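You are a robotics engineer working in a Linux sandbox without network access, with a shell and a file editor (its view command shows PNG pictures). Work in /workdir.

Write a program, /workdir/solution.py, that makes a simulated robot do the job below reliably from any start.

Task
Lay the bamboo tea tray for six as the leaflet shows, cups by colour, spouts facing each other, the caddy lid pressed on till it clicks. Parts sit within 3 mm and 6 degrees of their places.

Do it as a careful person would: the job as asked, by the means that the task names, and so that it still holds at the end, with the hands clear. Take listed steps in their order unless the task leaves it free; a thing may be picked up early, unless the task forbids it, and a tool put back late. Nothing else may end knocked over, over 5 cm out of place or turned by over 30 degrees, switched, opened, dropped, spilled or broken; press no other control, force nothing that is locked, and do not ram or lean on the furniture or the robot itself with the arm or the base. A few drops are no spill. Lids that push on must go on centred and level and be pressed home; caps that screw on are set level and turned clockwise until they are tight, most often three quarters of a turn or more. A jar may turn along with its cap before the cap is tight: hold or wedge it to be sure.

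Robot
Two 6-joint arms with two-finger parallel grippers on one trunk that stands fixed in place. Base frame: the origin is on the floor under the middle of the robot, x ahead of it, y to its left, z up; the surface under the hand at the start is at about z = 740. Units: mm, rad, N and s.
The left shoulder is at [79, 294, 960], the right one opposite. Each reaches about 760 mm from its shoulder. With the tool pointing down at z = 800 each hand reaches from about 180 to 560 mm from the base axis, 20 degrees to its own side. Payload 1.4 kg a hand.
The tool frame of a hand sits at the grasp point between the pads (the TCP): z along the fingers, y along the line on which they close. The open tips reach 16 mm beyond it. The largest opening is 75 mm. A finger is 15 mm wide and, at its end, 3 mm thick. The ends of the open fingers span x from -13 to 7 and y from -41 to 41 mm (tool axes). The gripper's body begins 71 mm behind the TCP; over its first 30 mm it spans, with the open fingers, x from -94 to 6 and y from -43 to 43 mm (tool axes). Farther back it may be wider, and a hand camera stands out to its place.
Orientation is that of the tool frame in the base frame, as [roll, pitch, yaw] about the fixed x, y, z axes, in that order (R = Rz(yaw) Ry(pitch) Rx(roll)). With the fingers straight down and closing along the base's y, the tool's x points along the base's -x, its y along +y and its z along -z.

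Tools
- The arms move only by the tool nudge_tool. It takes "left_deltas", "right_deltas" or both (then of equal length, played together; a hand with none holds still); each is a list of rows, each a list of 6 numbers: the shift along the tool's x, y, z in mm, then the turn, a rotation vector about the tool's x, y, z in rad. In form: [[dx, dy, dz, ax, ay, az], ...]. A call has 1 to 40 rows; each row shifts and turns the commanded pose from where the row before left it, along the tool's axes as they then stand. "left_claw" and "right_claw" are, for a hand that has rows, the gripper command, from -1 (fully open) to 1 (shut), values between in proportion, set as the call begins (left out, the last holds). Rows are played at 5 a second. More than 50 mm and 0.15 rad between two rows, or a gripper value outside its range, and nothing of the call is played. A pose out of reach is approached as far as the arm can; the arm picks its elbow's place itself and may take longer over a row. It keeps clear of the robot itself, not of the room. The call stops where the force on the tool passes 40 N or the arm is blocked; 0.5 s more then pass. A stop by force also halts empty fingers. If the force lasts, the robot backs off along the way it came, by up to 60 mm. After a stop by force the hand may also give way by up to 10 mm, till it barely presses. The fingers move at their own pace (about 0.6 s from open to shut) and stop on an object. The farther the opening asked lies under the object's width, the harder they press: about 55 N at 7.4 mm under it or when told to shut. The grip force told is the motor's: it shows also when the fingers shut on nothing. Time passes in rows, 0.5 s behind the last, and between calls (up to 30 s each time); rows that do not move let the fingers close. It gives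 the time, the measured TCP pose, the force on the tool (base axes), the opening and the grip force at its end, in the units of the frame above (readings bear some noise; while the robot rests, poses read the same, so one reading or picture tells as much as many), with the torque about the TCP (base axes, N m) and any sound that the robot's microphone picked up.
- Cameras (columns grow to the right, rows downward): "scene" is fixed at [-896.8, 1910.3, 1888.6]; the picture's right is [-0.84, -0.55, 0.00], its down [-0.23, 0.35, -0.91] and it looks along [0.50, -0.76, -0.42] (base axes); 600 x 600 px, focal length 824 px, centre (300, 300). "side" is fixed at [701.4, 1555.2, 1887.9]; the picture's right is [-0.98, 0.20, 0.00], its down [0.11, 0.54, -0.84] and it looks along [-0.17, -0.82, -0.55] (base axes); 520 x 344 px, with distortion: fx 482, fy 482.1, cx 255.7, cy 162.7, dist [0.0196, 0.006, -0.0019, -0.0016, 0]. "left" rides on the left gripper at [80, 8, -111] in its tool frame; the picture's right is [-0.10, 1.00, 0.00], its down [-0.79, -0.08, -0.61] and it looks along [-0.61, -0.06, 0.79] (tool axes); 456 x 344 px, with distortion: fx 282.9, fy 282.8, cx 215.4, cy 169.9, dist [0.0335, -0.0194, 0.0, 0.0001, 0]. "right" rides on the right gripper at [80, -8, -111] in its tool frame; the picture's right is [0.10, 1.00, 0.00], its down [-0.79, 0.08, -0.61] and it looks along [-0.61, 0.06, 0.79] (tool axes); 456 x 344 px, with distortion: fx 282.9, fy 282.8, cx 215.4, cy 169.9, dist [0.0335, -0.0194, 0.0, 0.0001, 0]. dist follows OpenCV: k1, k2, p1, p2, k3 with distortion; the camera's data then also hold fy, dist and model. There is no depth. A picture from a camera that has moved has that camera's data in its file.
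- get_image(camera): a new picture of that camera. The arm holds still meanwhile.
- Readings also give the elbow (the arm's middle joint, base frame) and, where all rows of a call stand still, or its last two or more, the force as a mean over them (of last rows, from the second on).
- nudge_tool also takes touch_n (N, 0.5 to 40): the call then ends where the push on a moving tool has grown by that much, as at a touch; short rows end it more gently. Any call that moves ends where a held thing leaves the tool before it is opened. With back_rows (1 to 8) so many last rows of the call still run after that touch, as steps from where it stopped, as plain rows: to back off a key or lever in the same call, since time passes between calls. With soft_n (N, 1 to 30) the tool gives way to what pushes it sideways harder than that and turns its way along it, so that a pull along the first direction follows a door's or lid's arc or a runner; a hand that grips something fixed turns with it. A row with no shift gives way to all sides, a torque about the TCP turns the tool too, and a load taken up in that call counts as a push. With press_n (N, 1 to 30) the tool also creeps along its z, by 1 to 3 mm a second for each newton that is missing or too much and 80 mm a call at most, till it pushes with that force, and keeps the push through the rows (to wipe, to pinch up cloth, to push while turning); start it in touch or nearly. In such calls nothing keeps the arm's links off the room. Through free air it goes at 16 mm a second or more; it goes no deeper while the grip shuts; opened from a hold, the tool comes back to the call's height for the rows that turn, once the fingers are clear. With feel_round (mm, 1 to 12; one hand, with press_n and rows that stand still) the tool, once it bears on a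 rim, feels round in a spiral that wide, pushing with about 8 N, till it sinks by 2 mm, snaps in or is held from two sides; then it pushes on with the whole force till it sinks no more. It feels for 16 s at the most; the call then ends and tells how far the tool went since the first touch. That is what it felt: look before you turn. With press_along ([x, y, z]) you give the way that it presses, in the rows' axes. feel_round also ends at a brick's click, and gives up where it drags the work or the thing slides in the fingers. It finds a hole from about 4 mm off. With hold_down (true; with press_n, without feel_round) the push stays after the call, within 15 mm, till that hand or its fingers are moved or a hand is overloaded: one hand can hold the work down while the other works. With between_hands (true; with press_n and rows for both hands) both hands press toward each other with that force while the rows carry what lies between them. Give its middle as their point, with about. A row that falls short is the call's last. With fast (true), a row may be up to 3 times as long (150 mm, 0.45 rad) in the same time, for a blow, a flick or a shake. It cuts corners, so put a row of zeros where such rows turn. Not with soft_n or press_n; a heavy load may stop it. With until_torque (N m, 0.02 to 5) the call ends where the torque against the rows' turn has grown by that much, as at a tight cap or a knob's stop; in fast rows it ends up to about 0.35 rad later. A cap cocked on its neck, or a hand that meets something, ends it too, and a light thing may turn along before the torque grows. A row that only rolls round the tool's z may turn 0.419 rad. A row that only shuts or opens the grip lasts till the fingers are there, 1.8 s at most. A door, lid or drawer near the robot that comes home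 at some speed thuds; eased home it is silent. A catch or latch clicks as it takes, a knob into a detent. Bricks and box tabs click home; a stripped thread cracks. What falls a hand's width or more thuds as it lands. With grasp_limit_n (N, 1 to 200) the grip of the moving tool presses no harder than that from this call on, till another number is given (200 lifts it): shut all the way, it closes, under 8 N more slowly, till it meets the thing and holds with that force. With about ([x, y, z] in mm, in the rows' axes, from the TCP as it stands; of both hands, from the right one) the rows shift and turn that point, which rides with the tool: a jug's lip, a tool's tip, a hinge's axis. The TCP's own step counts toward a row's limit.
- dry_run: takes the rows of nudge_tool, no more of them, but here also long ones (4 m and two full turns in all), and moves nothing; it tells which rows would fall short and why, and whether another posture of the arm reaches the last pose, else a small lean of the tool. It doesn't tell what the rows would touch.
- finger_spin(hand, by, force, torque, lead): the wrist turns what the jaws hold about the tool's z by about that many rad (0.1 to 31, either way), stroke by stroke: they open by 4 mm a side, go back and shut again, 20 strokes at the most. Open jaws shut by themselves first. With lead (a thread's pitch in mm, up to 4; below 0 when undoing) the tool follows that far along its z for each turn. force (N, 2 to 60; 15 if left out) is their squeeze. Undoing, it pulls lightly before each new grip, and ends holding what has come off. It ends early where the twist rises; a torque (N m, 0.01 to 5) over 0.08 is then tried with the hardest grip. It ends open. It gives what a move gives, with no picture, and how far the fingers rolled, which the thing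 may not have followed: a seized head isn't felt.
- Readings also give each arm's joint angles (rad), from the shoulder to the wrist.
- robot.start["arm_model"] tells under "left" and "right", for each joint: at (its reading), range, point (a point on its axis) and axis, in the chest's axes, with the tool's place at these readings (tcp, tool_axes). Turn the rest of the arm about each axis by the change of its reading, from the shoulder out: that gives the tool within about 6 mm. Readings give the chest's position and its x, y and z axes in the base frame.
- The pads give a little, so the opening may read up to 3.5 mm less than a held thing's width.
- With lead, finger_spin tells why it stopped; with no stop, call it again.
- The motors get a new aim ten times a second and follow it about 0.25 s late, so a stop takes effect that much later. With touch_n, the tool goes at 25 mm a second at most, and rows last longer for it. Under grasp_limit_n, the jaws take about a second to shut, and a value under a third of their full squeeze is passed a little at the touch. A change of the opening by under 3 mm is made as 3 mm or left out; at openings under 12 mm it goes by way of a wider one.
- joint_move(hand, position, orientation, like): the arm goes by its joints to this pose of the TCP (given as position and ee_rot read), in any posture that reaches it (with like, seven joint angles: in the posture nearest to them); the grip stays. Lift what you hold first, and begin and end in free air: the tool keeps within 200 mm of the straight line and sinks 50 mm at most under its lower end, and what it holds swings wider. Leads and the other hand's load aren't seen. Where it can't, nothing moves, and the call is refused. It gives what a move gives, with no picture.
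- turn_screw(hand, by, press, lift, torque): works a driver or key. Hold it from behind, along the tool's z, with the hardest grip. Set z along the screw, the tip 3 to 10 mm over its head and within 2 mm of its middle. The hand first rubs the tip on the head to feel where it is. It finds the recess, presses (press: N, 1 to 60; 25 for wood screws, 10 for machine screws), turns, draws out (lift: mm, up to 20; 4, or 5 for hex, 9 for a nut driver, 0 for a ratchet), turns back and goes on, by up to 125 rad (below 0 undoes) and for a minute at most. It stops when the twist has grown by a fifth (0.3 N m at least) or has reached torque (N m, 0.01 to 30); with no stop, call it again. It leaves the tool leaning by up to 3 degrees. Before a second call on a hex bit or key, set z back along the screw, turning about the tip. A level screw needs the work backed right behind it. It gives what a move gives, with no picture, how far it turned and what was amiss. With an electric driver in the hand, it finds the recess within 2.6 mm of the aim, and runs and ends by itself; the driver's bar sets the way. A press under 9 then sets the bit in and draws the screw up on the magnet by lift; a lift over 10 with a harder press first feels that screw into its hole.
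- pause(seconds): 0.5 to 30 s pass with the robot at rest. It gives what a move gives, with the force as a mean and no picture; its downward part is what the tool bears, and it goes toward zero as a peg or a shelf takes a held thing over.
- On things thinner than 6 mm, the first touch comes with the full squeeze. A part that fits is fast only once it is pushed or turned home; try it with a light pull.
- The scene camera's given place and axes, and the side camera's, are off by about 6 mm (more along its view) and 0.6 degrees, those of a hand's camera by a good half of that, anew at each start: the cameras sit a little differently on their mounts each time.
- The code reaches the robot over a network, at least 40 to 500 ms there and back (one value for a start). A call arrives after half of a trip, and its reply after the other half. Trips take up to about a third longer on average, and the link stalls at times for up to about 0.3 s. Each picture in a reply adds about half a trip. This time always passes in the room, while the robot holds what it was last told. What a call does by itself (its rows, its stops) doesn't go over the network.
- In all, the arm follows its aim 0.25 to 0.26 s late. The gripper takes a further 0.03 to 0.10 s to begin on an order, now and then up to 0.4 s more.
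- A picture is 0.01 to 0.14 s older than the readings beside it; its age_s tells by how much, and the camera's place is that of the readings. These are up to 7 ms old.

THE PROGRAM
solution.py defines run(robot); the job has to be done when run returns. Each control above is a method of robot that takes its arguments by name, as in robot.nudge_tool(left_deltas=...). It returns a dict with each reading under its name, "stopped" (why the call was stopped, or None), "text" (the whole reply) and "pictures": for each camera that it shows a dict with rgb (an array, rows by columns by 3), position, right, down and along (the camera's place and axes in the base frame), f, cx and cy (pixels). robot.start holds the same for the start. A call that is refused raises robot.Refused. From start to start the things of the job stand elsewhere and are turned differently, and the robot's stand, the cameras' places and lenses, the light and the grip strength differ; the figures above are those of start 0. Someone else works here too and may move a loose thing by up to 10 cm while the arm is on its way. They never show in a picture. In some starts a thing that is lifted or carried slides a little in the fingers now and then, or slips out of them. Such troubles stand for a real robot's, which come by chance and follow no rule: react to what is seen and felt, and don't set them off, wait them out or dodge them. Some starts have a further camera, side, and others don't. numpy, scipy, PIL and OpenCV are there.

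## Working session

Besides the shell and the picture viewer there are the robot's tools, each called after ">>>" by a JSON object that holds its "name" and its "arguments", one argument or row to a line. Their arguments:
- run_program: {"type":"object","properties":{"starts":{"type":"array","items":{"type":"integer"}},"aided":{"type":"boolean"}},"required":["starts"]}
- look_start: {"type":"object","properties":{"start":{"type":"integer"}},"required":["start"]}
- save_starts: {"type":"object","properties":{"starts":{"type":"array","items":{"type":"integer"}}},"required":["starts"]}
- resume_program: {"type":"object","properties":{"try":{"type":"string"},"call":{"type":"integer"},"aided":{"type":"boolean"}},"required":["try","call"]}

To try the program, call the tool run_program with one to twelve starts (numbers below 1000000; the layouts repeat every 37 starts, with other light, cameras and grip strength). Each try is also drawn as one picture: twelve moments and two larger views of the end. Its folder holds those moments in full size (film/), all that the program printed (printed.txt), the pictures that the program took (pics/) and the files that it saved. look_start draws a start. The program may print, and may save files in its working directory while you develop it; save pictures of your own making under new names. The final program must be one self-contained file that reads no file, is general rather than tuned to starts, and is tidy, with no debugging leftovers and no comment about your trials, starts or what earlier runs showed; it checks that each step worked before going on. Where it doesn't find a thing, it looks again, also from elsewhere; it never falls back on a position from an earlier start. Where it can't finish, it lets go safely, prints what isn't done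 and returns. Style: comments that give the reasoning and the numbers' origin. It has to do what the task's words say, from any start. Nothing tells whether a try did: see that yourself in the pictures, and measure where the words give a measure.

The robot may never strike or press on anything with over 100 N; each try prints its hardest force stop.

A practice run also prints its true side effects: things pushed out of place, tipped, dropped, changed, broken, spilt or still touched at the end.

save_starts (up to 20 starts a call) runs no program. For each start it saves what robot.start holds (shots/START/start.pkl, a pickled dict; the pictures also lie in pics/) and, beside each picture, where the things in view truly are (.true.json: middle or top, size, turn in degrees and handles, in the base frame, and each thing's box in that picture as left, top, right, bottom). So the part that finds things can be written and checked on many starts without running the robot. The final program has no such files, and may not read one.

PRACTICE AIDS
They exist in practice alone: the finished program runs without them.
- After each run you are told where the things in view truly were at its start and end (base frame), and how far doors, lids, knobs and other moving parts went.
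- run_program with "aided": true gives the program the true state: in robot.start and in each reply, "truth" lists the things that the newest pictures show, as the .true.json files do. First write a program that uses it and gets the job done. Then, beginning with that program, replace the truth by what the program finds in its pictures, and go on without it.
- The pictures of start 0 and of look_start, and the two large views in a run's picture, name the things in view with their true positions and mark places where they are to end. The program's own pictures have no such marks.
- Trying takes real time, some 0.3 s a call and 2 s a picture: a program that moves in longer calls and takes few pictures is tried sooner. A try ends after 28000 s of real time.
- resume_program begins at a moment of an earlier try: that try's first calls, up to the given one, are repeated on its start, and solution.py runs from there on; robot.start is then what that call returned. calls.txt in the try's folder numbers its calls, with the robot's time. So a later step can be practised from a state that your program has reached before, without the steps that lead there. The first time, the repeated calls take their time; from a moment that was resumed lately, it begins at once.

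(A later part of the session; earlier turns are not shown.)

```bash
cd /workdir && cat src/40_seeing.py src/50_calibrating.py
```

```text
# ---------------------------------------------------------------------------
# Seeing: poses and the arms' errors are fitted to the edges in the pictures.
# ---------------------------------------------------------------------------

def small(error):
    return pose(error[:3], rot(error[3:]))


class Thing:
    """Something with a shape and a pose.

    `rest` is counted from the tool while a `hand` holds it, from the `tray` while it rides on that."""

    def __init__(self, name, shape, rest=None, spread=(1,) * 6, hand=None, tray=None):
        self.name, self.shape, self.hand, self.tray = name, shape, hand, tray
        self.riders = []  # what it holds or bears
        self.put(rest, spread)

    def put(self, rest, spread):
        self.rest, self.error = rest, Unknown(spread)

    def pose(self, tool=None):
        own = self.rest @ small(self.error.value)
        if self.hand:
            return (self.hand.tool() if tool is None else tool) @ own
        return self.tray.pose() @ own if self.tray else own

    def move(self, there, spread, hand=None, tray=None):
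        """Note that it is at this pose of the base frame, and with what it moves from now on."""
        self.hand, self.tray = hand, tray
        self.put(inverse(hand.tool() if hand else tray.pose() if tray else np.eye(4)) @ there, spread)


class Picture:
    """A hand camera's picture, with the joint readings at which it was taken."""

    BODY_ROW = 255  # from this row on the gripper's body is in the way
    SLACK = np.array([2.5, 1.5, 1.5, 2, 3, 3]) / 1000  # joint errors that the calibration leaves unexplained

    def __init__(self, arm, data):
        self.arm, self.rgb = arm, data["rgb"]
        self.smooth = cv2.GaussianBlur(self.rgb.astype(np.float32), (0, 0), 0.7)
        self.focal, self.centre = np.array([data["f"], data["fy"]]), np.array([data["cx"], data["cy"]])
        self.distortion = data["dist"][:2]
        self.q = arm.q
        self.slack = Unknown(self.SLACK)
        self.fingers = Thing("fingers", Fingers(arm.width), np.eye(4), hand=arm)
        self.mask_fingers()

    def tool(self):
        return self.arm.tool_at(self.q, self.slack.value)

    def camera(self):
        return self.tool() @ self.arm.mount()

    def project(self, points):
        """Pixels of points given in the camera's frame."""
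        flat = points[..., :2] / np.maximum(points[..., 2:], 1.0)
        square = np.minimum((flat * flat).sum(-1, keepdims=True), 1.5)
        return flat * (1 + square * (self.distortion[0] + square * self.distortion[1])) * self.focal + self.centre

    def mask_fingers(self):
        """Mark the pixels that show the room rather than the hand or the picture's border."""
        self.free = np.zeros(self.rgb.shape[:2], np.uint8)
        self.free[3:self.BODY_ROW, 3:-3] = 1
        for slab in self.fingers.shape.slabs():
            pixels = self.project(apply(inverse(self.arm.mount()), slab))
            cv2.fillConvexPoly(self.free, cv2.convexHull(pixels.round().astype(np.int32)), 0)
        self.free = cv2.erode(self.free, np.ones((5, 5), np.uint8))

    def shows(self, pixels):
        rows, columns = self.free.shape
        at = np.clip(np.rint(pixels), 0, [columns - 1, rows - 1]).astype(int)
        return self.free[at[..., 1], at[..., 0]] > 0

    def colours(self, pixels, image=None):
        pixels = pixels.astype(np.float32)
        return cv2.remap(self.smooth if image is None else image, pixels[..., 0], pixels[..., 1],
                         cv2.INTER_CUBIC, borderMode=cv2.BORDER_REPLICATE)

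    def from_above(self, xs, ys, height):
        """The pixels of a level grid at this height, where it is in view, and how far away."""
        view = inverse(self.camera()).astype(np.float32)
        seen = (xs[:, None, None] * view[:3, 0] + ys[None, :, None] * view[:3, 1]
                + np.float32(height) * view[:3, 2] + view[:3, 3])
        pixels = self.project(seen)
        return pixels, self.shows(pixels) & (seen[..., 2] > 30), np.linalg.norm(seen, axis=2)

    def tints(self):
        """For each colour in COLOURS, how likely each pixel is of it."""
        light = np.log(cv2.pyrDown(self.rgb).astype(np.float32) + 12) - self.arm.table_colour
        shade = np.stack([light[..., 0] - light[..., 1], light[..., 2] - light[..., 1], light.mean(2)], -1)
        odds = {name: (1 + (((shade - np.float32(mean)) / np.float32(spread)) ** 2).sum(2) / 6) ** -4.5
                / math.prod(spread) for name, (mean, spread) in COLOURS.items()}
        total = sum(odds.values()) + 1.0  # one more share stands for any other colour
        return {name: share / total for name, share in odds.items()}

    def tint(self, colour, pixels):
        return self.colours(pixels.reshape(-1, pixels.shape[-2], 2) / 2, self.tints[colour]).reshape(pixels.shape[:-1])

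    def unhidden(self, points, others, tool):
        """Which of these points (camera frame) have none of the other things in front of them."""
        view = inverse(tool @ self.arm.mount())
        clear = np.ones(len(points), bool)
        lengths = np.linalg.norm(points, axis=1)
        for other in others:
            there = view @ other.pose(tool)
            middle = apply(there, other.shape.middle)
            along = np.minimum(points @ middle / lengths, lengths)
            near = clear & (middle @ middle - along * (2 * points @ middle / lengths - along) < other.shape.ball ** 2)
            if near.any():
                back = inverse(there)
                clear[near] = ~other.shape.hides(apply(back, points[near]), back[:3, 3])
        return clear

    def outline(self, thing, scene=()):
        """The thing's visible edge points in its own frame, their pixels and the edges' normals there."""
        tool = self.tool()
        there = inverse(tool @ self.arm.mount()) @ thing.pose(tool)
        eye = inverse(there)[:3, 3]
        if thing is not self.fingers:
            x, y, z = apply(there, thing.shape.middle)
            if z < -thing.shape.ball or max(abs(x) - 0.87 * z, -y - 0.61 * z, y - 0.33 * z) > 1.4 * thing.shape.ball:
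                return np.zeros((0, 3)), np.zeros((0, 2)), np.zeros((0, 2))
        points, directions = thing.shape.edges(eye, max(2.0, np.linalg.norm(eye) / 80))
        seen = apply(there, points)
        pixels = self.project(seen)
        along = self.project(seen + 0.5 * directions @ there[:3, :3].T) - pixels
        normals = along[:, ::-1] * [1, -1] / (np.linalg.norm(along, axis=1)[:, None] + 1e-9)
        keep = seen[:, 2] > 30
        if thing is not self.fingers:
            keep &= self.shows(pixels)
            keep[keep] = self.unhidden(seen[keep], [other for other in scene if other is not thing], tool)
        return points[keep], pixels[keep], normals[keep]

    def edges_near(self, pixels, normals, reach, signed):
        """Offset along each normal to the best edge within `reach` pixels, and its contrast."""
        pitch = 0.5 if reach < 8 else 1.0
        steps = np.arange(-reach - 2, reach + 2.01, pitch)
        spots = pixels[:, None] + steps[:, None] * normals[:, None]
        beside = 1.2 * normals[:, None, ::-1] * [1, -1]
        colours = (self.colours(spots - beside) + self.colours(spots) + self.colours(spots + beside)) / 3
        slope = (colours[:, 2:] - colours[:, :-2]) / (2 * pitch)
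        light = slope.mean(2)
        # Changes of hue count more than those of brightness, which shadows cause too.
        strength = light if signed else np.sqrt(light ** 2 + 3 * ((slope - light[..., None]) ** 2).mean(2))
        level = colours[:, 1:-1].mean(2) + 25
        steps, rows = steps[1:-1], np.arange(len(pixels))
        inner = strength[:, 1:-1]
        peaks = (inner >= strength[:, 2:]) & (inner > strength[:, :-2]) & (inner > 0)
        merit = np.sqrt(np.abs(inner) / level[:, 1:-1]) * np.exp(-0.7 * (steps[1:-1] / reach) ** 2) * peaks
        best = merit.argmax(1) + 1
        before, top, after = strength[rows, best - 1], strength[rows, best], strength[rows, best + 1]
        offsets = steps[best] + pitch * np.clip(0.5 * (before - after) / (before - 2 * top + after - 1e-9), -1, 1)
        return offsets, np.where(peaks.any(1), top / level[rows, best], 0.0)

    def match(self, thing, scene, reach):
        """Edge points of a thing with their offsets from the picture's edges and their weights."""
        points, pixels, normals = self.outline(thing, scene)
        if not len(points):
            return points, normals, np.zeros(0), np.zeros(0)
        offsets, contrast = self.edges_near(pixels, normals, reach, thing.shape.signed)
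        weights = contrast ** 2 / (contrast ** 2 + 0.03 ** 2)  # the table's grain stays under 0.03
        if thing is not self.fingers:
            weights *= self.shows(pixels + offsets[:, None] * normals)
        return points, normals, offsets, weights

    def bears_out(self, thing, scene):
        """The pixels of the thing's outline, and for each a share from 0 to 1 of an edge right on it."""
        points, _, offsets, weights = self.match(thing, scene, 2.5)
        pixels = self.project(apply(inverse(self.camera()) @ thing.pose(self.tool()), points))
        return pixels, weights * np.exp(-0.5 * (offsets / 0.9) ** 2)

    def camera_motions(self, unknowns):
        """How the camera moves, in its own frame, for each component of these unknowns."""
        back, motions = inverse(self.camera()), {}
        for unknown in (self.arm.mount_error, self.arm.joint_error, self.slack):
            if unknown in unknowns:
                columns = []
                for i, value in enumerate(unknown.value):
                    unknown.value[i] = value + 1e-5
                    step = back @ self.camera()
                    unknown.value[i] = value
                    columns.append(np.concatenate([step[:3, 3], turn_of(step[:3, :3])]) / 1e-5)
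                motions[unknown] = np.array(columns).T
        return motions


def fit(pictures, things, unknowns, reaches, scene=(), fingers=False):
    """Adjust the unknowns until the things' edges lie on those in the pictures.

    One robust Gauss-Newton step is made for each search reach (pixels).
    Returns each unknown's standard deviations."""
    ends = np.cumsum([len(unknown.value) for unknown in unknowns])
    slots = {unknown: slice(end - len(unknown.value), end) for unknown, end in zip(unknowns, ends)}
    for reach in reaches:
        scale = max(0.5, reach / 4)
        stiffness = np.concatenate([unknown.spread for unknown in unknowns]) ** -2.0
        normal = np.diag(stiffness)
        pull = stiffness * np.concatenate([unknown.mean - unknown.value for unknown in unknowns])
        for picture in pictures:
            tool, motions = picture.tool(), None
            view = inverse(tool @ picture.arm.mount())
            for thing in list(things) + [picture.fingers] * fingers:
                points, normals, offsets, weights = picture.match(thing, scene, reach)
                if len(points) < 4:
                    continue
                motions = picture.camera_motions(slots) if motions is None else motions
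                seen = apply(view @ thing.pose(tool), points)
                slope = normals * picture.focal / seen[:, 2:]
                slope = np.column_stack([slope, -(slope * seen[:, :2]).sum(1) / seen[:, 2]])
                by_camera = -np.hstack([slope, np.cross(seen, slope)])
                blocks = {unknown: by_camera @ motion for unknown, motion in motions.items()
                          if thing.hand is None or unknown is picture.arm.mount_error}
                for moved in (thing, thing.tray):
                    if moved and moved.error in slots:
                        there = view @ moved.pose(tool)
                        along = slope @ there[:3, :3]
                        turned = np.cross(apply(inverse(there), seen), along)
                        blocks[moved.error] = np.hstack([along @ rot(moved.error.value[3:]).T, turned])
                weights = weights / (1 + (offsets / scale) ** 2) ** 2 / (1.5 * scale) ** 2
                for one, a in blocks.items():
                    pull[slots[one]] += a.T @ (weights * offsets)
                    for other, b in blocks.items():
                        normal[slots[one], slots[other]] += (a.T * weights) @ b
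        step = np.linalg.solve(normal, pull)
        for unknown in unknowns:
            unknown.value += step[slots[unknown]]
    deviations = np.sqrt(np.diag(np.linalg.inv(normal)))
    return {unknown: deviations[slots[unknown]] for unknown in unknowns}


def support(pictures, thing, scene=()):
    """How many of the thing's edge points have an edge on them, and how many are in view."""
    borne = [picture.bears_out(thing, scene)[1] for picture in pictures]
    return sum(shares.sum() for shares in borne), sum(len(shares) for shares in borne)


# ---------------------------------------------------------------------------
# Calibrating: the fingers tell how a camera sits, the tray what the joints read wrong.
# ---------------------------------------------------------------------------

COARSE = (16, 12, 9, 6, 4, 3)  # search reaches in pixels, step by step
FINE = (4, 3, 2, 2)
TRAY_SPREAD = (60, 60, 0.1, 0.0005, 0.0005, 0.2)


def merit(found, total):
    """Evidence for a fit: edges that are there count for it, missing ones against it."""
    return found - 0.35 * total


def calibrate_mount(arm, pictures):
    """Fit the camera's place to the fingers' outline, from several first guesses."""
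    error, trials = arm.mount_error, []
    for guess in np.vstack([np.zeros(6), 5 * np.eye(6)[:3], -5 * np.eye(6)[:3]]):
        error.value = guess
        fit(pictures[::3], [], [error], COARSE, fingers=True)
        trials.append((sum(support([picture], picture.fingers)[0] for picture in pictures[::3]), error.value))
    error.value = max(trials, key=lambda trial: trial[0])[1]
    fit(pictures, [], [error], FINE, fingers=True)
    for picture in pictures:
        picture.mask_fingers()


def tray_guesses(picture, count=2):
    """Rough poses of the tray: rectangles of thin dark lines in the picture as seen from above."""
    pitch, size = 5.0, 93
    xs, ys = np.arange(-50, 950, pitch, np.float32), np.arange(-560, 560, pitch, np.float32)
    light = np.log(picture.smooth.mean(2) + 15)
    light[picture.free == 0] = 0
    lines = np.minimum(cv2.morphologyEx(light, cv2.MORPH_BLACKHAT, np.ones((15, 15))), 0.5)
    pixels, visible, distance = picture.from_above(xs, ys, TABLE + Tray.RIM)
    lines = picture.colours(pixels, cv2.GaussianBlur(lines, (0, 0), 1.5))
    lines = cv2.GaussianBlur(lines * (visible & (distance < 650)), (0, 0), 1.2)
    corners = np.array([(1, 1, 0), (1, -1, 0), (-1, -1, 0), (-1, 1, 0)]) * [*Tray.HALF - 3, 0] / pitch
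    peaks = []
    for yaw in np.arange(0, math.pi, math.pi / 48):
        for scale in (0.9, 1.0, 1.1):  # an uncalibrated arm misjudges its height by a tenth
            template = np.zeros((size, size), np.float32)
            for grown, value in ((0.86, -0.5), (1.14, -0.5), (1.0, 1.0)):
                outline = (corners * scale * grown @ rot([0, 0, yaw]).T)[:, 1::-1] + size // 2
                cv2.polylines(template, [outline.round().astype(np.int32)], True, value)
            _, score, _, (column, row) = cv2.minMaxLoc(cv2.matchTemplate(lines, template, cv2.TM_CCORR))
            peaks.append((score, upright([xs[row + size // 2], ys[column + size // 2], TABLE], yaw)))
    guesses = []
    for _, guess in sorted(peaks, key=lambda peak: -peak[0]):
        if len(guesses) < count and all(flat_distance(guess, other) > 25
                                        or abs(wrap(4 * (yaw_of(guess) - yaw_of(other)))) > 0.5 for other in guesses):
            guesses.append(guess)
    # Only the recesses tell which side is which.
    return [guess @ upright([0, 0, 0], quarter * math.pi / 2) for guess in guesses for quarter in range(4)]


def calibrate_joints(arm, pictures):
    """Find the tray with this arm alone and fit its joints' errors; returns the tray as it sees it."""
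    tray, error, trials = Thing("tray", Tray()), arm.joint_error, []
    for picture in pictures:
        error.value = np.zeros(len(ERROR_MEAN))
        for guess in tray_guesses(picture):
            error.value = np.zeros(len(ERROR_MEAN))
            tray.put(guess, TRAY_SPREAD)
            fit([picture], [tray], [tray.error, error], (24, 20) + COARSE)
            trials.append((merit(*support([picture], tray)), picture, tray.pose(), error.value))
    outcomes = []
    for _, first, guess, error.value in sorted(trials, key=lambda trial: -trial[0])[:3]:
        tray.put(guess, TRAY_SPREAD)
        used = [first]
        for picture in sorted(pictures, key=lambda picture: np.abs(picture.q - first.q).sum())[1:]:
            if join(picture, tray):
                used.append(picture)
                fit(used, [tray], [tray.error, error] + [one.slack for one in used], FINE)
        outcomes.append((merit(*support(used, tray)), tray.pose(), error.value.copy(),
                         [picture.slack.value for picture in pictures], len(used)))
        for picture in pictures:
            picture.slack.value = np.zeros(6)
    score, found, error.value, slacks, count = max(outcomes, key=lambda outcome: outcome[0])
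    for picture, slack in zip(pictures, slacks):
        picture.slack.value = slack
    return found if count >= 2 and score > 60 else None


def join(picture, tray):
    """Pull one more picture onto the tray, from several first guesses; True if it fits."""
    if len(picture.outline(tray)[0]) < 60:
        return False
    slack, narrow, trials = picture.slack, picture.slack.spread, []
    slack.spread = 5 * narrow
    for guess in np.vstack([np.zeros(6), 0.04 * np.eye(6)[[0, 2, 3, 5]], -0.04 * np.eye(6)[[0, 2, 3, 5]]]):
        slack.value = guess
        fit([picture], [tray], [slack], (24,) + COARSE)
        found, total = support([picture], tray)
        trials.append((merit(found, total), slack.value))
        if found > 0.55 * total > 30:
            break
    score, best = max(trials, key=lambda trial: trial[0])
    slack.spread, slack.value = narrow, best if score > 5 else np.zeros(6)
    return score > 5


def calibrate_colour(arm, pictures, tray):
    """Take the table's colour round the tray as this camera's reference."""
    xs, ys = np.arange(260, 620, 6, np.float32), np.arange(-400, 400, 6, np.float32) + np.float32(tray.pose()[1, 3])
    grid = np.stack(np.meshgrid(xs, ys, [TABLE], indexing="ij"), -1)[:, :, 0]
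    beside = (np.abs(apply(inverse(tray.pose()), grid)[..., :2]) > Tray.HALF + 20).any(2)
    samples = []
    for picture in pictures:
        pixels, visible, distance = picture.from_above(xs, ys, TABLE)
        samples.append(picture.colours(pixels)[visible & beside & (distance < 550)])
    arm.table_colour = np.log(np.median(np.vstack(samples), axis=0) + 12)
```

```bash
cd /workdir && cat src/55_finding.py src/60_room.py src/65_planning.py
```

```text
# ---------------------------------------------------------------------------
# Finding parts: blobs of their colour are tried against their outline.
# ---------------------------------------------------------------------------

ON_TABLE = (10, 10, 0.3, 0.003, 0.003, 0.2)  # spread of a pose that is known to stand on a level surface


def tint_map(pictures, colour, xs, ys, height):
    """Over a level grid: the weighted sum of the pictures' likeness to a colour, and the sum of weights."""
    tinted, weight = 0.0, 0.0
    for picture in pictures:
        pixels, visible, distance = picture.from_above(xs, ys, height)
        share = visible * (300 / np.maximum(distance, 200)) ** 3
        tinted, weight = tinted + share * picture.tint(colour, pixels), weight + share
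    return tinted, weight


def blobs(pictures, kind, area, floor):
    """Places in the area (x from, x to, y from, y to) that show a body of this kind's colour and size, best first."""
    pitch, score = 3.0, 0.0
    xs, ys = np.arange(*area[:2], pitch, np.float32), np.arange(*area[2:], pitch, np.float32)
    for height, radius in kind.discs:
        tinted, weight = tint_map(pictures, kind.colour, xs, ys, floor + height)
        out = np.hypot(*np.mgrid[-15:16, -15:16]) * pitch / radius
        for region, sign in ((out < 0.9, 1), ((out > 1.15) & (out < 1.5), -1)):
            region = region / region.sum()
            score += sign * cv2.filter2D(tinted, -1, region) / (cv2.filter2D(weight, -1, region) + 0.03)
    score /= len(kind.discs)
    peaks = np.argwhere((score == cv2.dilate(score, np.ones((9, 9)))) & (score > 0.15))
    peaks = sorted(peaks, key=lambda peak: -score[tuple(peak)])
    return [upright([xs[row], ys[column], floor]) for row, column in peaks]


def tinted_share(pictures, thing, points_in, scene):
    """The mean likeness to the thing's colour over its visible points, as chosen by `points_in(picture)`."""
    tinted, count = 0.0, 0
    for picture in pictures:
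        tool = picture.tool()
        seen = apply(inverse(picture.camera()) @ thing.pose(tool), points_in(picture))
        seen = seen[picture.shows(picture.project(seen)) & (seen[:, 2] > 30)]
        seen = seen[picture.unhidden(seen, [other for other in scene if other is not thing], tool)]
        if len(seen):
            tinted += picture.tint(KINDS[thing.name].colour, picture.project(seen)).sum()
            count += len(seen)
    return tinted / max(count, 1)


def turn_to_fit(pictures, thing, scene):
    """Turn a pot or pitcher about its axis until handle and spout lie on its colour and edges."""
    start, trials = thing.pose(), []
    beads = thing.shape.beads[:, [0, 0, 1]] * [1, 0, 1]
    for yaw in np.arange(0, 2 * math.pi, 0.1):
        thing.put(start @ upright([0, 0, 0], yaw), ON_TABLE)
        trials.append((tinted_share(pictures, thing, lambda _: beads, scene), yaw))
    peaks = [trial for i, trial in enumerate(trials) if trial[0] >= max(trials[i - 1], trials[(i + 1) % len(trials)])[0]]
    fits = []
    for _, yaw in sorted(peaks, reverse=True)[:3]:
        thing.put(start @ upright([0, 0, 0], yaw), ON_TABLE)
        fit(pictures, [thing], [thing.error], FINE, scene)
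        fits.append((merit(*support(pictures, thing, scene)), thing.pose()))
    thing.put(max(fits, key=lambda one: one[0])[1], ON_TABLE)


def colour_share(pictures, thing, scene):
    """How much of the area just inside the thing's outline has its colour."""
    middle = UP * np.mean(KINDS[thing.name].discs, axis=0)[0]
    return tinted_share(pictures, thing, lambda picture: middle + 0.7 * (picture.outline(thing)[0] - middle), scene)


def best_views(pictures, thing, scene, count=4):
    """The nearest pictures that show the thing."""
    place = thing.pose()[:3, 3]
    pictures = sorted(pictures, key=lambda picture: np.linalg.norm(picture.camera()[:3, 3] - place))
    return list(itertools.islice((picture for picture in pictures if len(picture.outline(thing, scene)[0]) >= 12), count))


def try_out(pictures, name, guess, scene):
    """Fit a part of this kind near the guess; returns it and the pictures that show it best."""
    thing = Thing(name, KINDS[name].shape, guess, ON_TABLE)
    pictures = best_views(pictures, thing, scene)
    if thing.shape.tubes:
        # Handle and spout pull a blob aside, and would mislead the fit while their direction is unknown.
        body, fits = Thing(name, Turned(thing.shape.profile, thing.shape.marks)), []
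        for shift in np.vstack([np.zeros(3), 8 * circle(4)]):
            body.put(shifted(guess, shift), ON_TABLE)
            fit(pictures, [body], [body.error], COARSE[2:], scene)
            fits.append((merit(*support(pictures, body, scene)), body.pose()))
        score, thing.rest = max(fits, key=lambda one: one[0])
        if score > 0:
            turn_to_fit(pictures, thing, scene)
    else:
        fit(pictures, [thing], [thing.error], COARSE[2:], scene)
    thing.put(thing.pose(), ON_TABLE)
    return thing, pictures


def overlap(a, b):
    return flat_distance(a.pose(), b.pose()) < 0.8 * (a.shape.radius + b.shape.radius)


def find_parts(pictures, wanted, room, floor=TABLE):
    """Parts of the wanted kinds (name: how many) that stand at this level and are not yet known.

    Guesses are taken in the order of their merit, and each edge in a picture counts for one thing only."""
    scene, standing = room.things, room.standing()
    area = (room.near - 40, room.FAR, room.right - 40, room.left + 40)
    trials, parts = [], []
    for name, count in wanted.items():
        guesses = [guess for guess in blobs(pictures, KINDS[name], area, floor)
                   if room.bears(guess) and all(flat_distance(guess, thing.pose()) > 25 for thing in standing)]
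        # Other kinds of the same colour take up some of the best places.
        rivals = sum(kind.count for other, kind in KINDS.items() if other != name and kind.colour == KINDS[name].colour)
        trials += [try_out(pictures, name, guess, scene) for guess in guesses[:count + rivals + 2]]
    unclaimed = {picture: np.ones(picture.free.shape, np.float32) for picture in pictures}

    def claim(thing):
        for picture in pictures:
            pixels, shares = picture.bears_out(thing, scene + parts)
            for column, row in pixels[shares > 0.3].round().astype(int).tolist():
                cv2.circle(unclaimed[picture], (column, row), 3, 0, -1)

    def worth(thing, views):
        found = total = 0
        for picture in views:
            pixels, shares = picture.bears_out(thing, scene + parts)
            if len(shares):
                found += shares @ picture.colours(pixels[None], unclaimed[picture]).ravel().clip(0, 1)
                total += len(shares)
        return merit(found * min(1.0, colour_share(views, thing, scene + parts) / 0.4), total)

    for thing in standing:
        claim(thing)
    queue = [(worth(*trial), trial) for trial in trials]
    while queue:
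        queue.sort(key=lambda entry: entry[0])
        _, (thing, views) = queue.pop()
        if (sum(part.name == thing.name for part in parts) == wanted[thing.name]
                or any(overlap(thing, other) for other in standing + parts)):
            continue
        score = worth(thing, views)
        if queue and 4 < score < queue[-1][0]:
            queue.append((score, (thing, views)))
        elif score > 4:
            thing.score = score  # DEBUG
            parts.append(thing)
            claim(thing)
    return parts


# ---------------------------------------------------------------------------
# The room: what stands where, and how far a hand keeps from it.
# ---------------------------------------------------------------------------

# Spheres (x, y, z, radius) in the tool frame round the gripper's body and the wrist, with some mm to spare.
HAND_BALLS = np.array([(x, y, -86, 19) for x in (-80, -56, -32, -8) for y in (-29, 0, 29)]
                      + [(-44, 0, -135, 56), (-82, 0, -160, 48), (-44, 0, -185, 50), (35, 0, -111, 14)], float)
CAMERA_RADIUS = 23.0
ON_TRAY = (0.7, 0.7, 0.4, 0.006, 0.006, 0.03)  # spread of a pose that was seen in its seat


class Room:
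    FAR = 830.0  # no hand reaches a thing beyond this x
    WALL = 18.0  # the wall stands this far beyond the table's right end
    ORGANISER = 60.0  # height of the box at the left
    LEAFLET = 212.0  # half its width; it leans back by 45 degrees
    PLATFORM = np.array([150.0, 430.0, 835.0])  # front, half width and top of the plate that bears the arms

    def __init__(self, tray):
        self.tray = tray
        holder = Thing("holder", HOLDER, pose([*Tray.HOLDER, Tray.DECK]), (0.01,) * 6, tray=tray)
        self.things = [tray, holder]

    def measure(self, pictures):
        """Find the table's edges, the organiser and the leaflet by their colours."""
        pitch = 4.0
        xs, ys = np.arange(100, 960, pitch, np.float32), np.arange(-760, 700, pitch, np.float32)

        def shares(colour):
            tinted, weight = tint_map(pictures, colour, xs, ys, TABLE)
            return np.float32((tinted + 0.0005) / (weight + 0.001))

        grey, wood, bamboo = shares("grey") - 0.5, shares("table"), shares("bamboo")
        middle, beside = (xs > 280) & (xs < 640), ys > self.tray.pose()[1, 3] + 220
        self.right = ys[np.cumsum(grey[middle].sum(0)[ys < -350]).argmax()] + pitch / 2
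        self.near = xs[np.cumsum(grey[:, abs(ys) < 350].sum(1)[xs < 400]).argmax()] + pitch / 2
        self.left = ys[beside][np.cumsum((wood - bamboo)[middle].sum(0)[beside]).argmax()]
        # The leaflet's foot is a white strip with bare table before and beside it.
        grey[(xs < self.near + 40)[:, None] | (ys < self.right + 8)] = -0.5
        grid = np.stack(np.meshgrid(np.arange(-24, 25), np.arange(-64, 65), [0], indexing="ij"), -1)[:, :, 0] * pitch
        trials = []
        for yaw in np.arange(-0.36, 0.37, 0.03):
            x, y, _ = np.abs(grid @ rot([0, 0, yaw]) - [10, 0, 0]).T
            strip = (x < 10) & (y < self.LEAFLET)
            template = np.float32(2 * strip) - ((x < 22) & (y < self.LEAFLET + 30) & ((grid @ rot([0, 0, yaw])).T[0] < 20))
            _, score, _, (column, row) = cv2.minMaxLoc(cv2.matchTemplate(grey, template.T, cv2.TM_CCORR))
            trials.append((score, upright([xs[row + 24], ys[column + 64], TABLE], yaw)))
        self.leaflet = max(trials, key=lambda trial: trial[0])[1]

    def standing(self):
        return [thing for thing in self.things[1:] if not thing.hand]

    def bears(self, place, margin=0.0):
        """Whether there is table, or the tray's deck, under this pose, with a margin all round."""
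        x, y, z = place[:3, 3]
        on_tray = (np.abs(apply(inverse(self.tray.pose()), [x, y, z])[:2]) - Tray.HALF).max()
        if z > TABLE + Tray.FLOOR / 2:
            return on_tray < -margin
        behind, across, _ = apply(inverse(self.leaflet), [x, y, z])
        return (min(x - self.near, self.FAR - x, y - self.right, self.left - y, on_tray) > margin
                and max(-behind, abs(across) - self.LEAFLET) > margin)

    def columns(self, but=()):
        """Upright cylinders (x, y, top, radius) round everything that stands about."""
        columns = []
        for thing in self.standing():
            if thing not in but:
                there, (x, radius, top) = thing.pose(), thing.shape.tops.T
                columns.append(np.column_stack([apply(there, np.column_stack([x, 0 * x, top])), radius]))
        return np.vstack(columns)

    def gaps(self, balls, columns, low=0):
        """Each sphere's distance from all else; the first `low` ones may come down to the table or the deck."""
        x, y, z, radius = balls.T
        under = z - radius - TABLE
        columns = columns[np.hypot(*(columns[:, :2] - balls[0, :2]).T) < 260]
        apart = np.hypot(x[:, None] - columns[:, 0], y[:, None] - columns[:, 1]) - radius[:, None] - columns[:, 3]
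        things = np.maximum(apart, under[:, None] + TABLE - columns[:, 2]).min(1, initial=np.inf)
        beside_tray = (np.abs(apply(inverse(self.tray.pose()), balls[:, :3])[:, :2]) - Tray.HALF).max(1) - radius
        may_sink = np.arange(len(balls)) < low
        tray = np.where(may_sink & (beside_tray < -8), np.inf, np.maximum(beside_tray, under - Tray.RIM))
        behind, across, _ = apply(inverse(self.leaflet), balls[:, :3]).T
        leaflet = np.maximum((z - TABLE - behind) / math.sqrt(2), np.abs(across) - self.LEAFLET) - radius
        platform = np.maximum(np.maximum(x - self.PLATFORM[0], np.abs(y) - self.PLATFORM[1]), z - self.PLATFORM[2])
        return np.min([things, tray, leaflet, platform - radius - 8, np.where(may_sink, np.inf, under),
                       y - radius - self.right + self.WALL,
                       np.maximum(self.left - y - radius, under - self.ORGANISER)], axis=0)


@functools.lru_cache
def finger_balls(width):
    return Fingers(width).balls()


def hand_balls(arm, tool, width):
    balls = np.vstack([finger_balls(round(width)), HAND_BALLS, [*arm.told_mount[:3, 3], CAMERA_RADIUS]])
    return np.column_stack([apply(tool, balls[:, :3]), balls[:, 3]])


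def part_balls(shape, there):
    """Spheres whose lowest points lie on the part's undersides."""
    x, radius, under = shape.undersides.T
    return np.column_stack([apply(there, np.column_stack([x, 0 * x, under])) + np.outer(radius, UP), radius])


# ---------------------------------------------------------------------------
# Planning: which arm holds a part how, so that it can both take it and set it down.
# ---------------------------------------------------------------------------

# The jaws stay level, so the tilt at which a part is taken is the one at which it is set down.
TILTS = np.array([-0.3, -0.15, 0, 0.1, 0.2, 0.3, 0.4, 0.5, 0.6, 0.7, 0.78, 0.86, 0.94, 1.02, 1.1, 1.2])
HEADINGS = np.arange(48) * 2 * math.pi / 48  # counted from the part's own x
PLAY = 7.0  # room between each open finger and the part
HOVER = 45.0  # height above a grasp from which the part is looked at

Move = namedtuple("Move", "cost arm tilt pick_heading put_heading")


def opening_for(kind):
    return min(OPENING, kind.width + 2 * PLAY)


def grasp_pose(kind, there, heading, tilt):
    """The tool's pose for holding a part that stands `there`, with its axis through the middle of the pads."""
    ahead = np.interp(tilt, [-0.3, 0, 0.35], [-4, 1, 7])
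    height = kind.tips + 16.6 * math.cos(tilt) + 5 * abs(math.sin(tilt))
    return tool_pose(there[:3, 3] + [-ahead * math.cos(heading), -ahead * math.sin(heading), height], heading, tilt)


def grasp_costs(room, arm, part, there, own_clearance=True):
    """For each tilt and heading, how awkward it is to hold the part there; infinite where it can't be done."""
    kind, costs = KINDS[part.name], np.full((len(TILTS), len(HEADINGS)), np.inf)
    columns = room.columns(but=[part, *part.riders])
    x, radius, top = part.shape.tops[part.shape.tops[:, 0] != 0].T
    if own_clearance:
        columns = np.vstack([columns, np.column_stack([apply(there, np.column_stack([x, 0 * x, top])), radius])])
    # What the part sits in lies right under the fingertips by design.
    columns = columns[np.hypot(*(columns[:, :2] - there[:2, 3]).T) > 8]
    opening, footing = opening_for(kind), inverse(arm.footing())
    fingers = len(finger_balls(round(opening)))
    for j, heading in enumerate(HEADINGS + yaw_of(there)):
        for i, tilt in enumerate(TILTS):
            tool = grasp_pose(kind, there, heading, tilt)
            q = arm.joints(footing @ tool)
            spare = min((q - JOINT_LOW).min(), (JOINT_HIGH - q).min())
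            if spare < 0.02 or not arm.reaches(shifted(tool, HOVER * UP)):
                continue
            gap = room.gaps(hand_balls(arm, tool, opening), columns, fingers).min()
            if gap > 1:
                # A tilted camera sees the table badly; a nearly straight elbow and a turned wrist steer badly.
                costs[i, j] = (3 * (tilt - 0.1) ** 2 + 0.25 * q[5] ** 2 + 0.5 * q[4] ** 2
                               + 10 * max(0, 0.45 - spare) ** 2 + 12 / gap ** 1.5)
    return costs


def best_move(arm, part, start, pick_costs, goal, put_costs):
    """The cheapest pair of grasps; a part with a spout has to be held the same way at both ends."""
    if part.shape.tubes:
        i, j = np.unravel_index((pick_costs + put_costs).argmin(), pick_costs.shape)
        k = j
    else:
        i = (pick_costs.min(1) + put_costs.min(1)).argmin()
        j, k = pick_costs[i].argmin(), put_costs[i].argmin()
    return Move(pick_costs[i, j] + put_costs[i, k], arm, TILTS[i], HEADINGS[j] + yaw_of(start), HEADINGS[k] + yaw_of(goal))
```

```bash
cd /workdir && cat lib.py && cat e4.py && cat w17.py && cat u14.py && cat bundle.py | head -80 && ls
```

```text
# development: load src/*.py into one namespace, plus drawing helpers
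import glob,pickle,json,time,os,sys
for _f in sorted(glob.glob('/workdir/src/*.py')): exec(compile(open(_f).read(),_f,'exec'))
np.set_printoptions(precision=2,suppress=True,linewidth=190)
class FakeRobot:
    def __init__(s): s.start=pickle.load(open('/workdir/shots/0/start.pkl','rb'))
def mkarms():
    r=FakeRobot();return {h:Arm(r,h) for h in('left','right')}
def told_q(a,d):
    u,_,vt=np.linalg.svd(np.array([d['right'],d['down'],d['along']]).T)
    return a.joints(pose(d['position'],u@vt)@inverse(a.told_mount))
def load_survey(path):
    L=pickle.load(open(path,'rb'));arms=mkarms();P=[]
    for l in L:
        a=arms[l['h']];a.width=l['w']
        if 'q' in l: a.q=l['q']-np.eye(6)[0]*(BACKLASH*np.sign(l['lead'][0]) if '/008' in path else 0)
        else: a.q=told_q(a,l['pic'])
        p=Picture(a,l['pic']);p.log=l;P.append(p)
    return arms,P
def truth(s):
    seen={}
    for f in glob.glob(f'/workdir/shots/{s%37}/pics/*.true.json'):
        for t in json.load(open(f))['things']: seen[(t['name'],tuple(t['centre']))]=t
    return list(seen.values())
def draw(p,things,scene=(),k=1,around=None,w=110,gamma=.75,size=None,mask=False):
    rgb=p.rgb
    if mask: rgb=np.where(p.free[...,None]>0,rgb,rgb//2+np.array([0,0,60],'u1'))
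    if around is not None:
        tool=p.tool();c=apply(inverse(p.camera())@around.pose(tool),around.shape.middle);x,y=p.project(c)
        w=w or 2.15*around.shape.ball*283/c[2]
        k=(size/w) if size else k
        M=np.array([[-k,0,k*(x+w/2)],[0,-k,k*(y+w/2)]]);sh=(size or int(w*k),)*2
    else:
        H,W=rgb.shape[:2];M=np.array([[-k,0,k*(W-1)],[0,-k,k*(H-1)]],float);sh=(int(W*k),int(H*k))
    im=cv2.warpAffine((255*(rgb/255.)**gamma).astype('u1'),M,sh,flags=cv2.INTER_CUBIC)
    for t in things:
        _,px,_=p.outline(t,scene)
        for u in px@M[:,:2].T+M[:,2]:
            if np.all(abs(u)<3000): cv2.circle(im,tuple(np.round(u*8).astype(int).tolist()),7,(0,255,255),-1,cv2.LINE_AA,3)
    return im
def sheet(ims,n,name='/workdir/v/a.png'):
    ims=list(ims)
    while len(ims)%n: ims.append(ims[0]*0)
    cv2.imwrite(name,np.vstack([np.hstack(ims[i:i+n]) for i in range(0,len(ims),n)])[:,:,::-1])
SV=[1,2,5,6,11,12,13,16,17,20,21,23]
def ray(p,uv):
    xy=(np.array(uv,float)-p.centre)/p.focal;x=xy.copy();k=p.distortion
    for _ in range(4): r2=(x**2).sum(-1,keepdims=True);x=xy/(1+k[0]*r2+k[1]*r2*r2)
    C=p.camera();d=C[:3,:3]@np.r_[x,1];return C[:3,3],d/np.linalg.norm(d)
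def tri(obs):
    A=0;b=0
    for p,uv in obs:
        o,d=ray(p,uv);M=np.eye(3)-np.outer(d,d);A=A+M;b=b+M@o
    return np.linalg.solve(A,b)
def sideview(p,T,half=40,top=80,k=4,axis=None,prof=None):
    C=p.camera();d=T[:3,3]-C[:3,3];up=T[:3,2]
    e=np.cross(d,up) if axis is None else axis;e/=np.linalg.norm(e)
    rs=np.arange(-half,half,1/k);zs=np.arange(top,-10,-1/k)
    X=T[:3,3]+rs[None,:,None]*e+zs[:,None,None]*up
    im=p.colours(p.project(apply(inverse(C),X)),p.rgb);im=(255*(im/255.)**.7).astype('u1')
    for r in range(-half//10*10,half,10):
        for z in range(0,top,10): cv2.circle(im,(int((r+half)*k),int((top-z)*k)),2 if r==0 or z==0 else 1,(0,255,255),-1)
    if prof is not None:
        for sg in(1,-1): cv2.polylines(im,[np.int32(np.c_[(sg*prof[:,0]+half)*k,(top-prof[:,1])*k]*8)],False,(255,255,0),1,cv2.LINE_AA,3)
    return im
def plot(series,w=420,h=260,title='',lines=True):
    """series: list of (x,y,colour)"""
    im=np.full((h,w,3),255,'u1');X=np.concatenate([s[0] for s in series]);Y=np.concatenate([s[1] for s in series])
    x0,x1,y0,y1=X.min(),X.max(),Y.min(),Y.max();f=lambda x,y:np.c_[(np.asarray(x)-x0)/(x1-x0+1e-9)*(w-50)+40,h-20-(np.asarray(y)-y0)/(y1-y0+1e-9)*(h-40)].astype(np.int32)
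    if y0<0<y1: cv2.polylines(im,[f([x0,x1],[0,0])],False,(190,190,190))
    for x,y,c in series:
        if lines: cv2.polylines(im,[f(x,y)],False,c,1,cv2.LINE_AA)
        for u in f(x,y): cv2.circle(im,tuple(u.tolist()),2,c,-1)
    for t,u in(('%.3g'%y1,(0,24)),('%.3g'%y0,(0,h-20)),('%.3g'%x0,(35,h-4)),('%.3g'%x1,(w-45,h-4)),(title,(70,12))): cv2.putText(im,t,u,0,.42,(0,0,0),1,cv2.LINE_AA)
    return im
import pickle
SURVEY=[((300,140,965),-0.55,0.05,75),((340,-30,900),-0.25,0.3,75),((440,130,920),-1.3,0.1,75),
        ((520,190,915),0.9,0.2,13),((480,290,920),0.0,0.25,13),((320,320,970),0.0,0.05,13),((310,190,960),1.25,0.0,13)]
def run(robot):
    np.set_printoptions(precision=1,suppress=True,linewidth=200)
    arms=[Arm(robot,'left'),Arm(robot,'right')];log=[]
    def park(a): return tool_pose((270,330*a.sign,950),0,0.1)
    arms[1].glide([park(arms[1])])
    for a in arms:
        log.append(dict(h=a.name,pic=robot.start['pictures'][a.name],w=robot.start[a.name+'_width']))
        for (x,y,z),hd,t,w in SURVEY:
            g=tool_pose((x,y*a.sign,z),hd*a.sign,t)
            ok=a.glide([g],claw=claw_for(w));e=a.tool()[:3,3]-g[:3,3]
            r=robot.get_image(camera=a.name)
            log.append(dict(h=a.name,pic=r['pictures'][a.name],w=a.width,q=a.q,lead=a.lead,e=e))
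            if not ok: print(a.name,'short',x,y,z)
        a.glide([park(a)])
    pickle.dump(log,open('log.pkl','wb'))
from bundle import *
F=pickle.load(open(f'found{sys.argv[1]}.pkl','rb'));arms=mkarms()
R=Tray.RECESSES
for s,room in F.items():
    t0=time.time();T=room.tray.pose();get=lambda n:[t for t in room.things if t.name==n]
    bs=get('brush stand')[0];room.things.append(Thing('brush',BRUSH,shifted(bs.pose(),5*UP)))
    seats=[('teapot',R[0,:2],16.2,0),('infuser',R[0,:2],35.7,0),('teapot lid',R[0,:2],72.6,0),('pitcher',R[1,:2],16.2,np.pi),('strainer',R[1,:2],65.2,0),('caddy',R[2,:2],16.2,0),('caddy lid',R[2,:2],70.2,0),('brush',Tray.HOLDER,16.2,0)]
    groups=[[x] for x in seats]+[[('stand',r[:2],16.2,0) for r in R[3:]]]+[[(c+' cup',r[:2],28.2,0) for c,r in zip('green white blue blue green white'.split(),R[3:])]]
    out=[];placed=set()
    for g in groups:
        while g:
            parts=[t for t in room.things if t.name in[x[0] for x in g] and t not in placed]
            if len(parts)<len(g): break
            goals=[T@upright([*x[1],x[2]],x[3]) for x in g]
            pk={(a,p):grasp_costs(room,a,p,p.pose()) for a in arms.values() for p in parts}
            pt={(a,i):grasp_costs(room,a,Thing(g[i][0],KINDS[g[i][0]].shape),goals[i]) for a in arms.values() for i in range(len(g))}
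            M={(i,p):min([best_move(a,p,p.pose(),pk[a,p],goals[i],pt[a,i]) for a in arms.values()],key=lambda m:m.cost) for i in range(len(g)) for p in parts if p.name==g[i][0]}
            perm=min(itertools.permutations(parts),key=lambda pm:sum(min(M[i,p].cost,8) if (i,p) in M else 1e3 for i,p in enumerate(pm)))
            p=perm[0];m=M[0,p]
            if m.cost==np.inf: out.append('\n    !!%s at %s yaw %.0f pick %s put %s\n'%(p.name,p.pose()[:2,3].round(),np.degrees(yaw_of(p.pose())),[TILTS[np.isfinite(pk[a,p].min(1))].tolist()[::max(1,np.isfinite(pk[a,p].min(1)).sum()-1)] for a in arms.values()],[TILTS[np.isfinite(pt[a,0].min(1))].tolist()[::max(1,np.isfinite(pt[a,0].min(1)).sum()-1)] for a in arms.values()]))
            else: out.append('%s:%s%.1f(%.1f)'%(p.name[:2]+p.name[-1],m.arm.name[0].upper(),m.tilt,m.cost))
            p.move(goals[0],ON_TRAY,tray=room.tray);placed.add(p);g.pop(0)
    print(s,T[:2,3].round(),'%.0f'%np.degrees(yaw_of(T)),' '.join(out),'%.0fs'%(time.time()-t0),flush=True)
from bundle import *
D=load('d7.pkl');out={}
for s,(arms,P,al) in D.items():
    if s==0 or s%2!=int(sys.argv[1]): continue
    for t in al+[p.fingers for p in P]: t.tray=None
    t0=time.time();tray=al[0];room=Room(tray);room.measure(P);t1=time.time()
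    parts=find_parts(P,{k:v.count for k,v in KINDS.items() if v.colour},room)
    same=lambda t,p: p.name.split()[0].endswith(t.name) or p.name.endswith(t.name)
    err=[(min([flat_distance(t.pose(),p.pose()) for p in parts if same(t,p)]+[999]),t.name) for t in al[1:] if t.name not in('holder','brush')]
    dy=[round(np.degrees(wrap(yaw_of(t.pose())-yaw_of(p.pose())))) for t in al[1:] for p in parts if t.shape.tubes and p.shape.tubes and same(t,p)]
    print(s,(room.near,room.right,room.left),room.leaflet[:2,3],'%.2f'%yaw_of(room.leaflet),len(parts),'maxerr %.1f %s'%max(err),dy,'worst',[(p.name,round(p.score)) for p in parts[-2:]],'missing',[k for k,v in KINDS.items() if v.colour and sum(p.name==k for p in parts)<v.count],'%.0f %.0fs'%(t1-t0,time.time()-t1),flush=True)
    room.things+=parts;out[s]=room
    for p in P: p.__dict__.pop('tints',None)
pickle.dump(out,open(f'found{sys.argv[1]}.pkl','wb'))
# development: bundle fit with shape parameters
from u5 import *
import copy
TN=['RIM_WIDTH','RIM','DECK','FLOOR','SKIRT']
def getp(sh):
    if isinstance(sh,Tray): return np.r_[[getattr(Tray,n) for n in TN],Tray.RECESSES.ravel(),Tray.HALF]
    return np.r_[sh.profile.ravel(),*[t.ravel() for t in sh.tubes]]
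def setp(sh,v):
    if isinstance(sh,Tray):
        for n,x in zip(TN,v): setattr(Tray,n,float(x))
        Tray.RECESSES=v[5:32].reshape(-1,3).copy();Tray.HALF=v[32:].copy();return
    n=sh.profile.size;tb=[];k=n
    for t in sh.tubes: tb.append(v[k:k+t.size].reshape(-1,3));k+=t.size
    sh.__init__(v[:n].reshape(-1,2),sh.marks,tb)
def seg(pl,x):
    a=pl[:-1];d=np.diff(pl,axis=0);t=np.clip(((x[:,None]-a)*d).sum(2)/(d*d).sum(1),0,1)
    e=np.linalg.norm(a+t[...,None]*d-x[:,None],axis=2);j=e.argmin(1);i=np.arange(len(x));return j,t[i,j],e[i,j]
def shape_jac(sh,pts,slope,eye):
    v=getp(sh);J=np.zeros((len(pts),len(v)));i=np.arange(len(pts))
    if isinstance(sh,Tray):
        for k,n in enumerate(TN[1:]): J[:,1+k]=slope[:,2]*(abs(pts[:,2]-v[1+k])<1e-6)
        d=np.linalg.norm(pts[:,None,:2]-Tray.RECESSES[:,:2],axis=2);j=abs(d-Tray.RECESSES[:,2]).argmin(1);on=abs(d[i,j]-Tray.RECESSES[j,2])<1e-6
        e=(pts[:,:2]-Tray.RECESSES[j,:2])/d[i,j][:,None]
        J[i,5+3*j]=slope[:,0]*on;J[i,6+3*j]=slope[:,1]*on;J[i,7+3*j]=(slope[:,:2]*e).sum(1)*on
        for ax in(0,1):
            o=abs(abs(pts[:,ax])-Tray.HALF[ax])<1e-6;n=abs(abs(pts[:,ax])-Tray.HALF[ax]+Tray.RIM_WIDTH)<1e-6;g=slope[:,ax]*np.sign(pts[:,ax])
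            J[:,32+ax]=g*(o|n);J[:,0]-=g*n
        return J
    r=np.hypot(pts[:,0],pts[:,1]);j,t,e=seg(sh.profile,np.c_[r,pts[:,2]]);on=e<1e-5
    gr=(slope[:,:2]*pts[:,:2]).sum(1)/np.maximum(r,1e-6)
    for jj,w in((j,1-t),(j+1,t)): J[i,2*jj]+=gr*w*on;J[i,2*jj+1]+=slope[:,2]*w*on
    k=sh.profile.size
    for tb in sh.tubes:
        j,t,e=seg(np.c_[tb[:,0],0*tb[:,0],tb[:,1]],pts);c=tb[j]+t[:,None]*(tb[j+1]-tb[j]);m=~on&(abs(e-c[:,2])<.3)
        out=(pts-np.c_[c[:,0],0*t,c[:,1]])/c[:,2:]
        for jj,w in((j,1-t),(j+1,t)):
            J[i,k+3*jj]+=slope[:,0]*w*m;J[i,k+3*jj+1]+=slope[:,2]*w*m;J[i,k+3*jj+2]+=(slope*out).sum(1)*w*m
        k+=tb.size
    return J
def bundle(D,shapes,prior,reach,use=None,stats=None):
    """shapes: list; prior(shape)->(H,b) on its parameters"""
    ne=np.cumsum([len(getp(s)) for s in shapes]);NS=ne[-1] if len(ne) else 0
    def sslot(sh):
        for s,e in zip(shapes,ne):
            if s is sh or(isinstance(s,Tray) and isinstance(sh,Tray)): return slice(e-len(getp(s)),e)
    HS=np.zeros((NS,NS));bS=np.zeros(NS);back=[];scale=max(.5,reach/4)
    for s in shapes: H,b=prior(s);HS[sslot(s),sslot(s)]+=H;bS[sslot(s)]+=b
    for key,(arms,P,al) in D.items():
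        U=unk(arms,P,al);ends=NS+np.cumsum([len(u.value) for u in U]);slots={u:slice(e-len(u.value),e) for u,e in zip(U,ends)}
        st=np.r_[np.zeros(NS),np.concatenate([u.spread for u in U])**-2.];N=np.diag(st);pull=st*np.r_[np.zeros(NS),np.concatenate([u.mean-u.value for u in U])]
        for p in P:
            tool=p.tool();view=inverse(p.camera());mo=p.camera_motions(slots);p.info=np.zeros((6,6))
            for t in al+[p.fingers]:
                if use and t is not p.fingers and not use(t): continue
                pts,nr,off,w=p.match(t,al,reach)
                if len(pts)<4: continue
                th=view@t.pose(tool);seen=apply(th,pts);sl=nr*p.focal/seen[:,2:];sl=np.c_[sl,-(sl*seen[:,:2]).sum(1)/seen[:,2]]
                bc=-np.c_[sl,np.cross(seen,sl)];B=[(slots[u],bc@m) for u,m in mo.items() if t.hand is None or u is p.arm.mount_error]
                sl=sl@th[:3,:3]
                if t.error in slots: B.append((slots[t.error],np.c_[sl@rot(t.error.value[3:]).T,np.cross(pts,sl)]))
                if sslot(t.shape) is not None: B.append((sslot(t.shape),shape_jac(t.shape,pts,sl,None)))
                if stats is not None and t is not p.fingers: stats.append((t,pts,off*seen[:,2]/283,w,inverse(th)[:3,3],sl))
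                w=w/(1+(off/scale)**2)**2/(1.5*scale)**2
                if t is not p.fingers: p.info+=(bc.T*w)@bc
                for a,A in B:
                    pull[a]+=A.T@(w*off)
                    for b,Bm in B: N[a,b]+=(A.T*w)@Bm
        K=np.linalg.solve(N[NS:,NS:],np.c_[N[NS:,:NS],pull[NS:]]);HS+=N[:NS,:NS]-N[:NS,NS:]@K[:,:-1];bS+=pull[:NS]-N[:NS,NS:]@K[:,-1];back.append((U,slots,K))
    x=np.linalg.solve(HS,bS) if NS else np.zeros(0)
    for s in shapes: setp(s,getp(s)+x[sslot(s)])
    for U,slots,K in back:
        y=np.r_[x,K[:,-1]-K[:,:-1]@x]
        for u in U: u.value=u.value+y[slots[u]]
def lock(p,al):
    """multi-start a picture's slack onto the things"""
    if sum(len(p.outline(t,al)[0]) for t in al)<30: return
    v0=p.slack.value.copy();sp=p.slack.spread;p.slack.spread=np.full(6,.012);tr=[]
    for g in np.vstack([np.zeros(6),.015*np.eye(6)[[0,2]],-.015*np.eye(6)[[0,2]]]):
        p.slack.value=v0+g;fit([p],al,[p.slack],(16,12,8,5,3));f,n=np.sum([support([p],t) for t in al],0);tr.append((merit(f,n),p.slack.value))
        if f>.66*n: break
base.py
bundle.py
c0.pkl
cal.pkl
d1.pkl
d2.pkl
d3.pkl
d4.pkl
d5.pkl
d6.pkl
d7.pkl
dv.py
e1.py
e2.py
e3.py
e4.py
e5.py
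e6.py
e7.py
found.pkl
found0.pkl
found1.pkl
kin.py
lf.py
lib.py
mont.py
o0.txt
o1.txt
old_35.py
ortho.py
pics
runs
shapes.pkl
shapes0.py
shots
solution.py
src
start0
t1.py
t2.py
t3.py
t4.py
t5.py
tr.py
u1.py
u10.py
u11.py
u12.py
u13.py
u14.py
u2.py
u3.py
u4.py
u5.py
u6.py
u7.py
u8.py
u9.py
v
w1.py
w10.py
w11.py
w12.py
w13.py
w14.py
w15.py
w16.py
w17.py
w2.py
w3.py
w4.py
w5.py
w6.py
w7.py
w8.py
w9.py
x0.pkl
```

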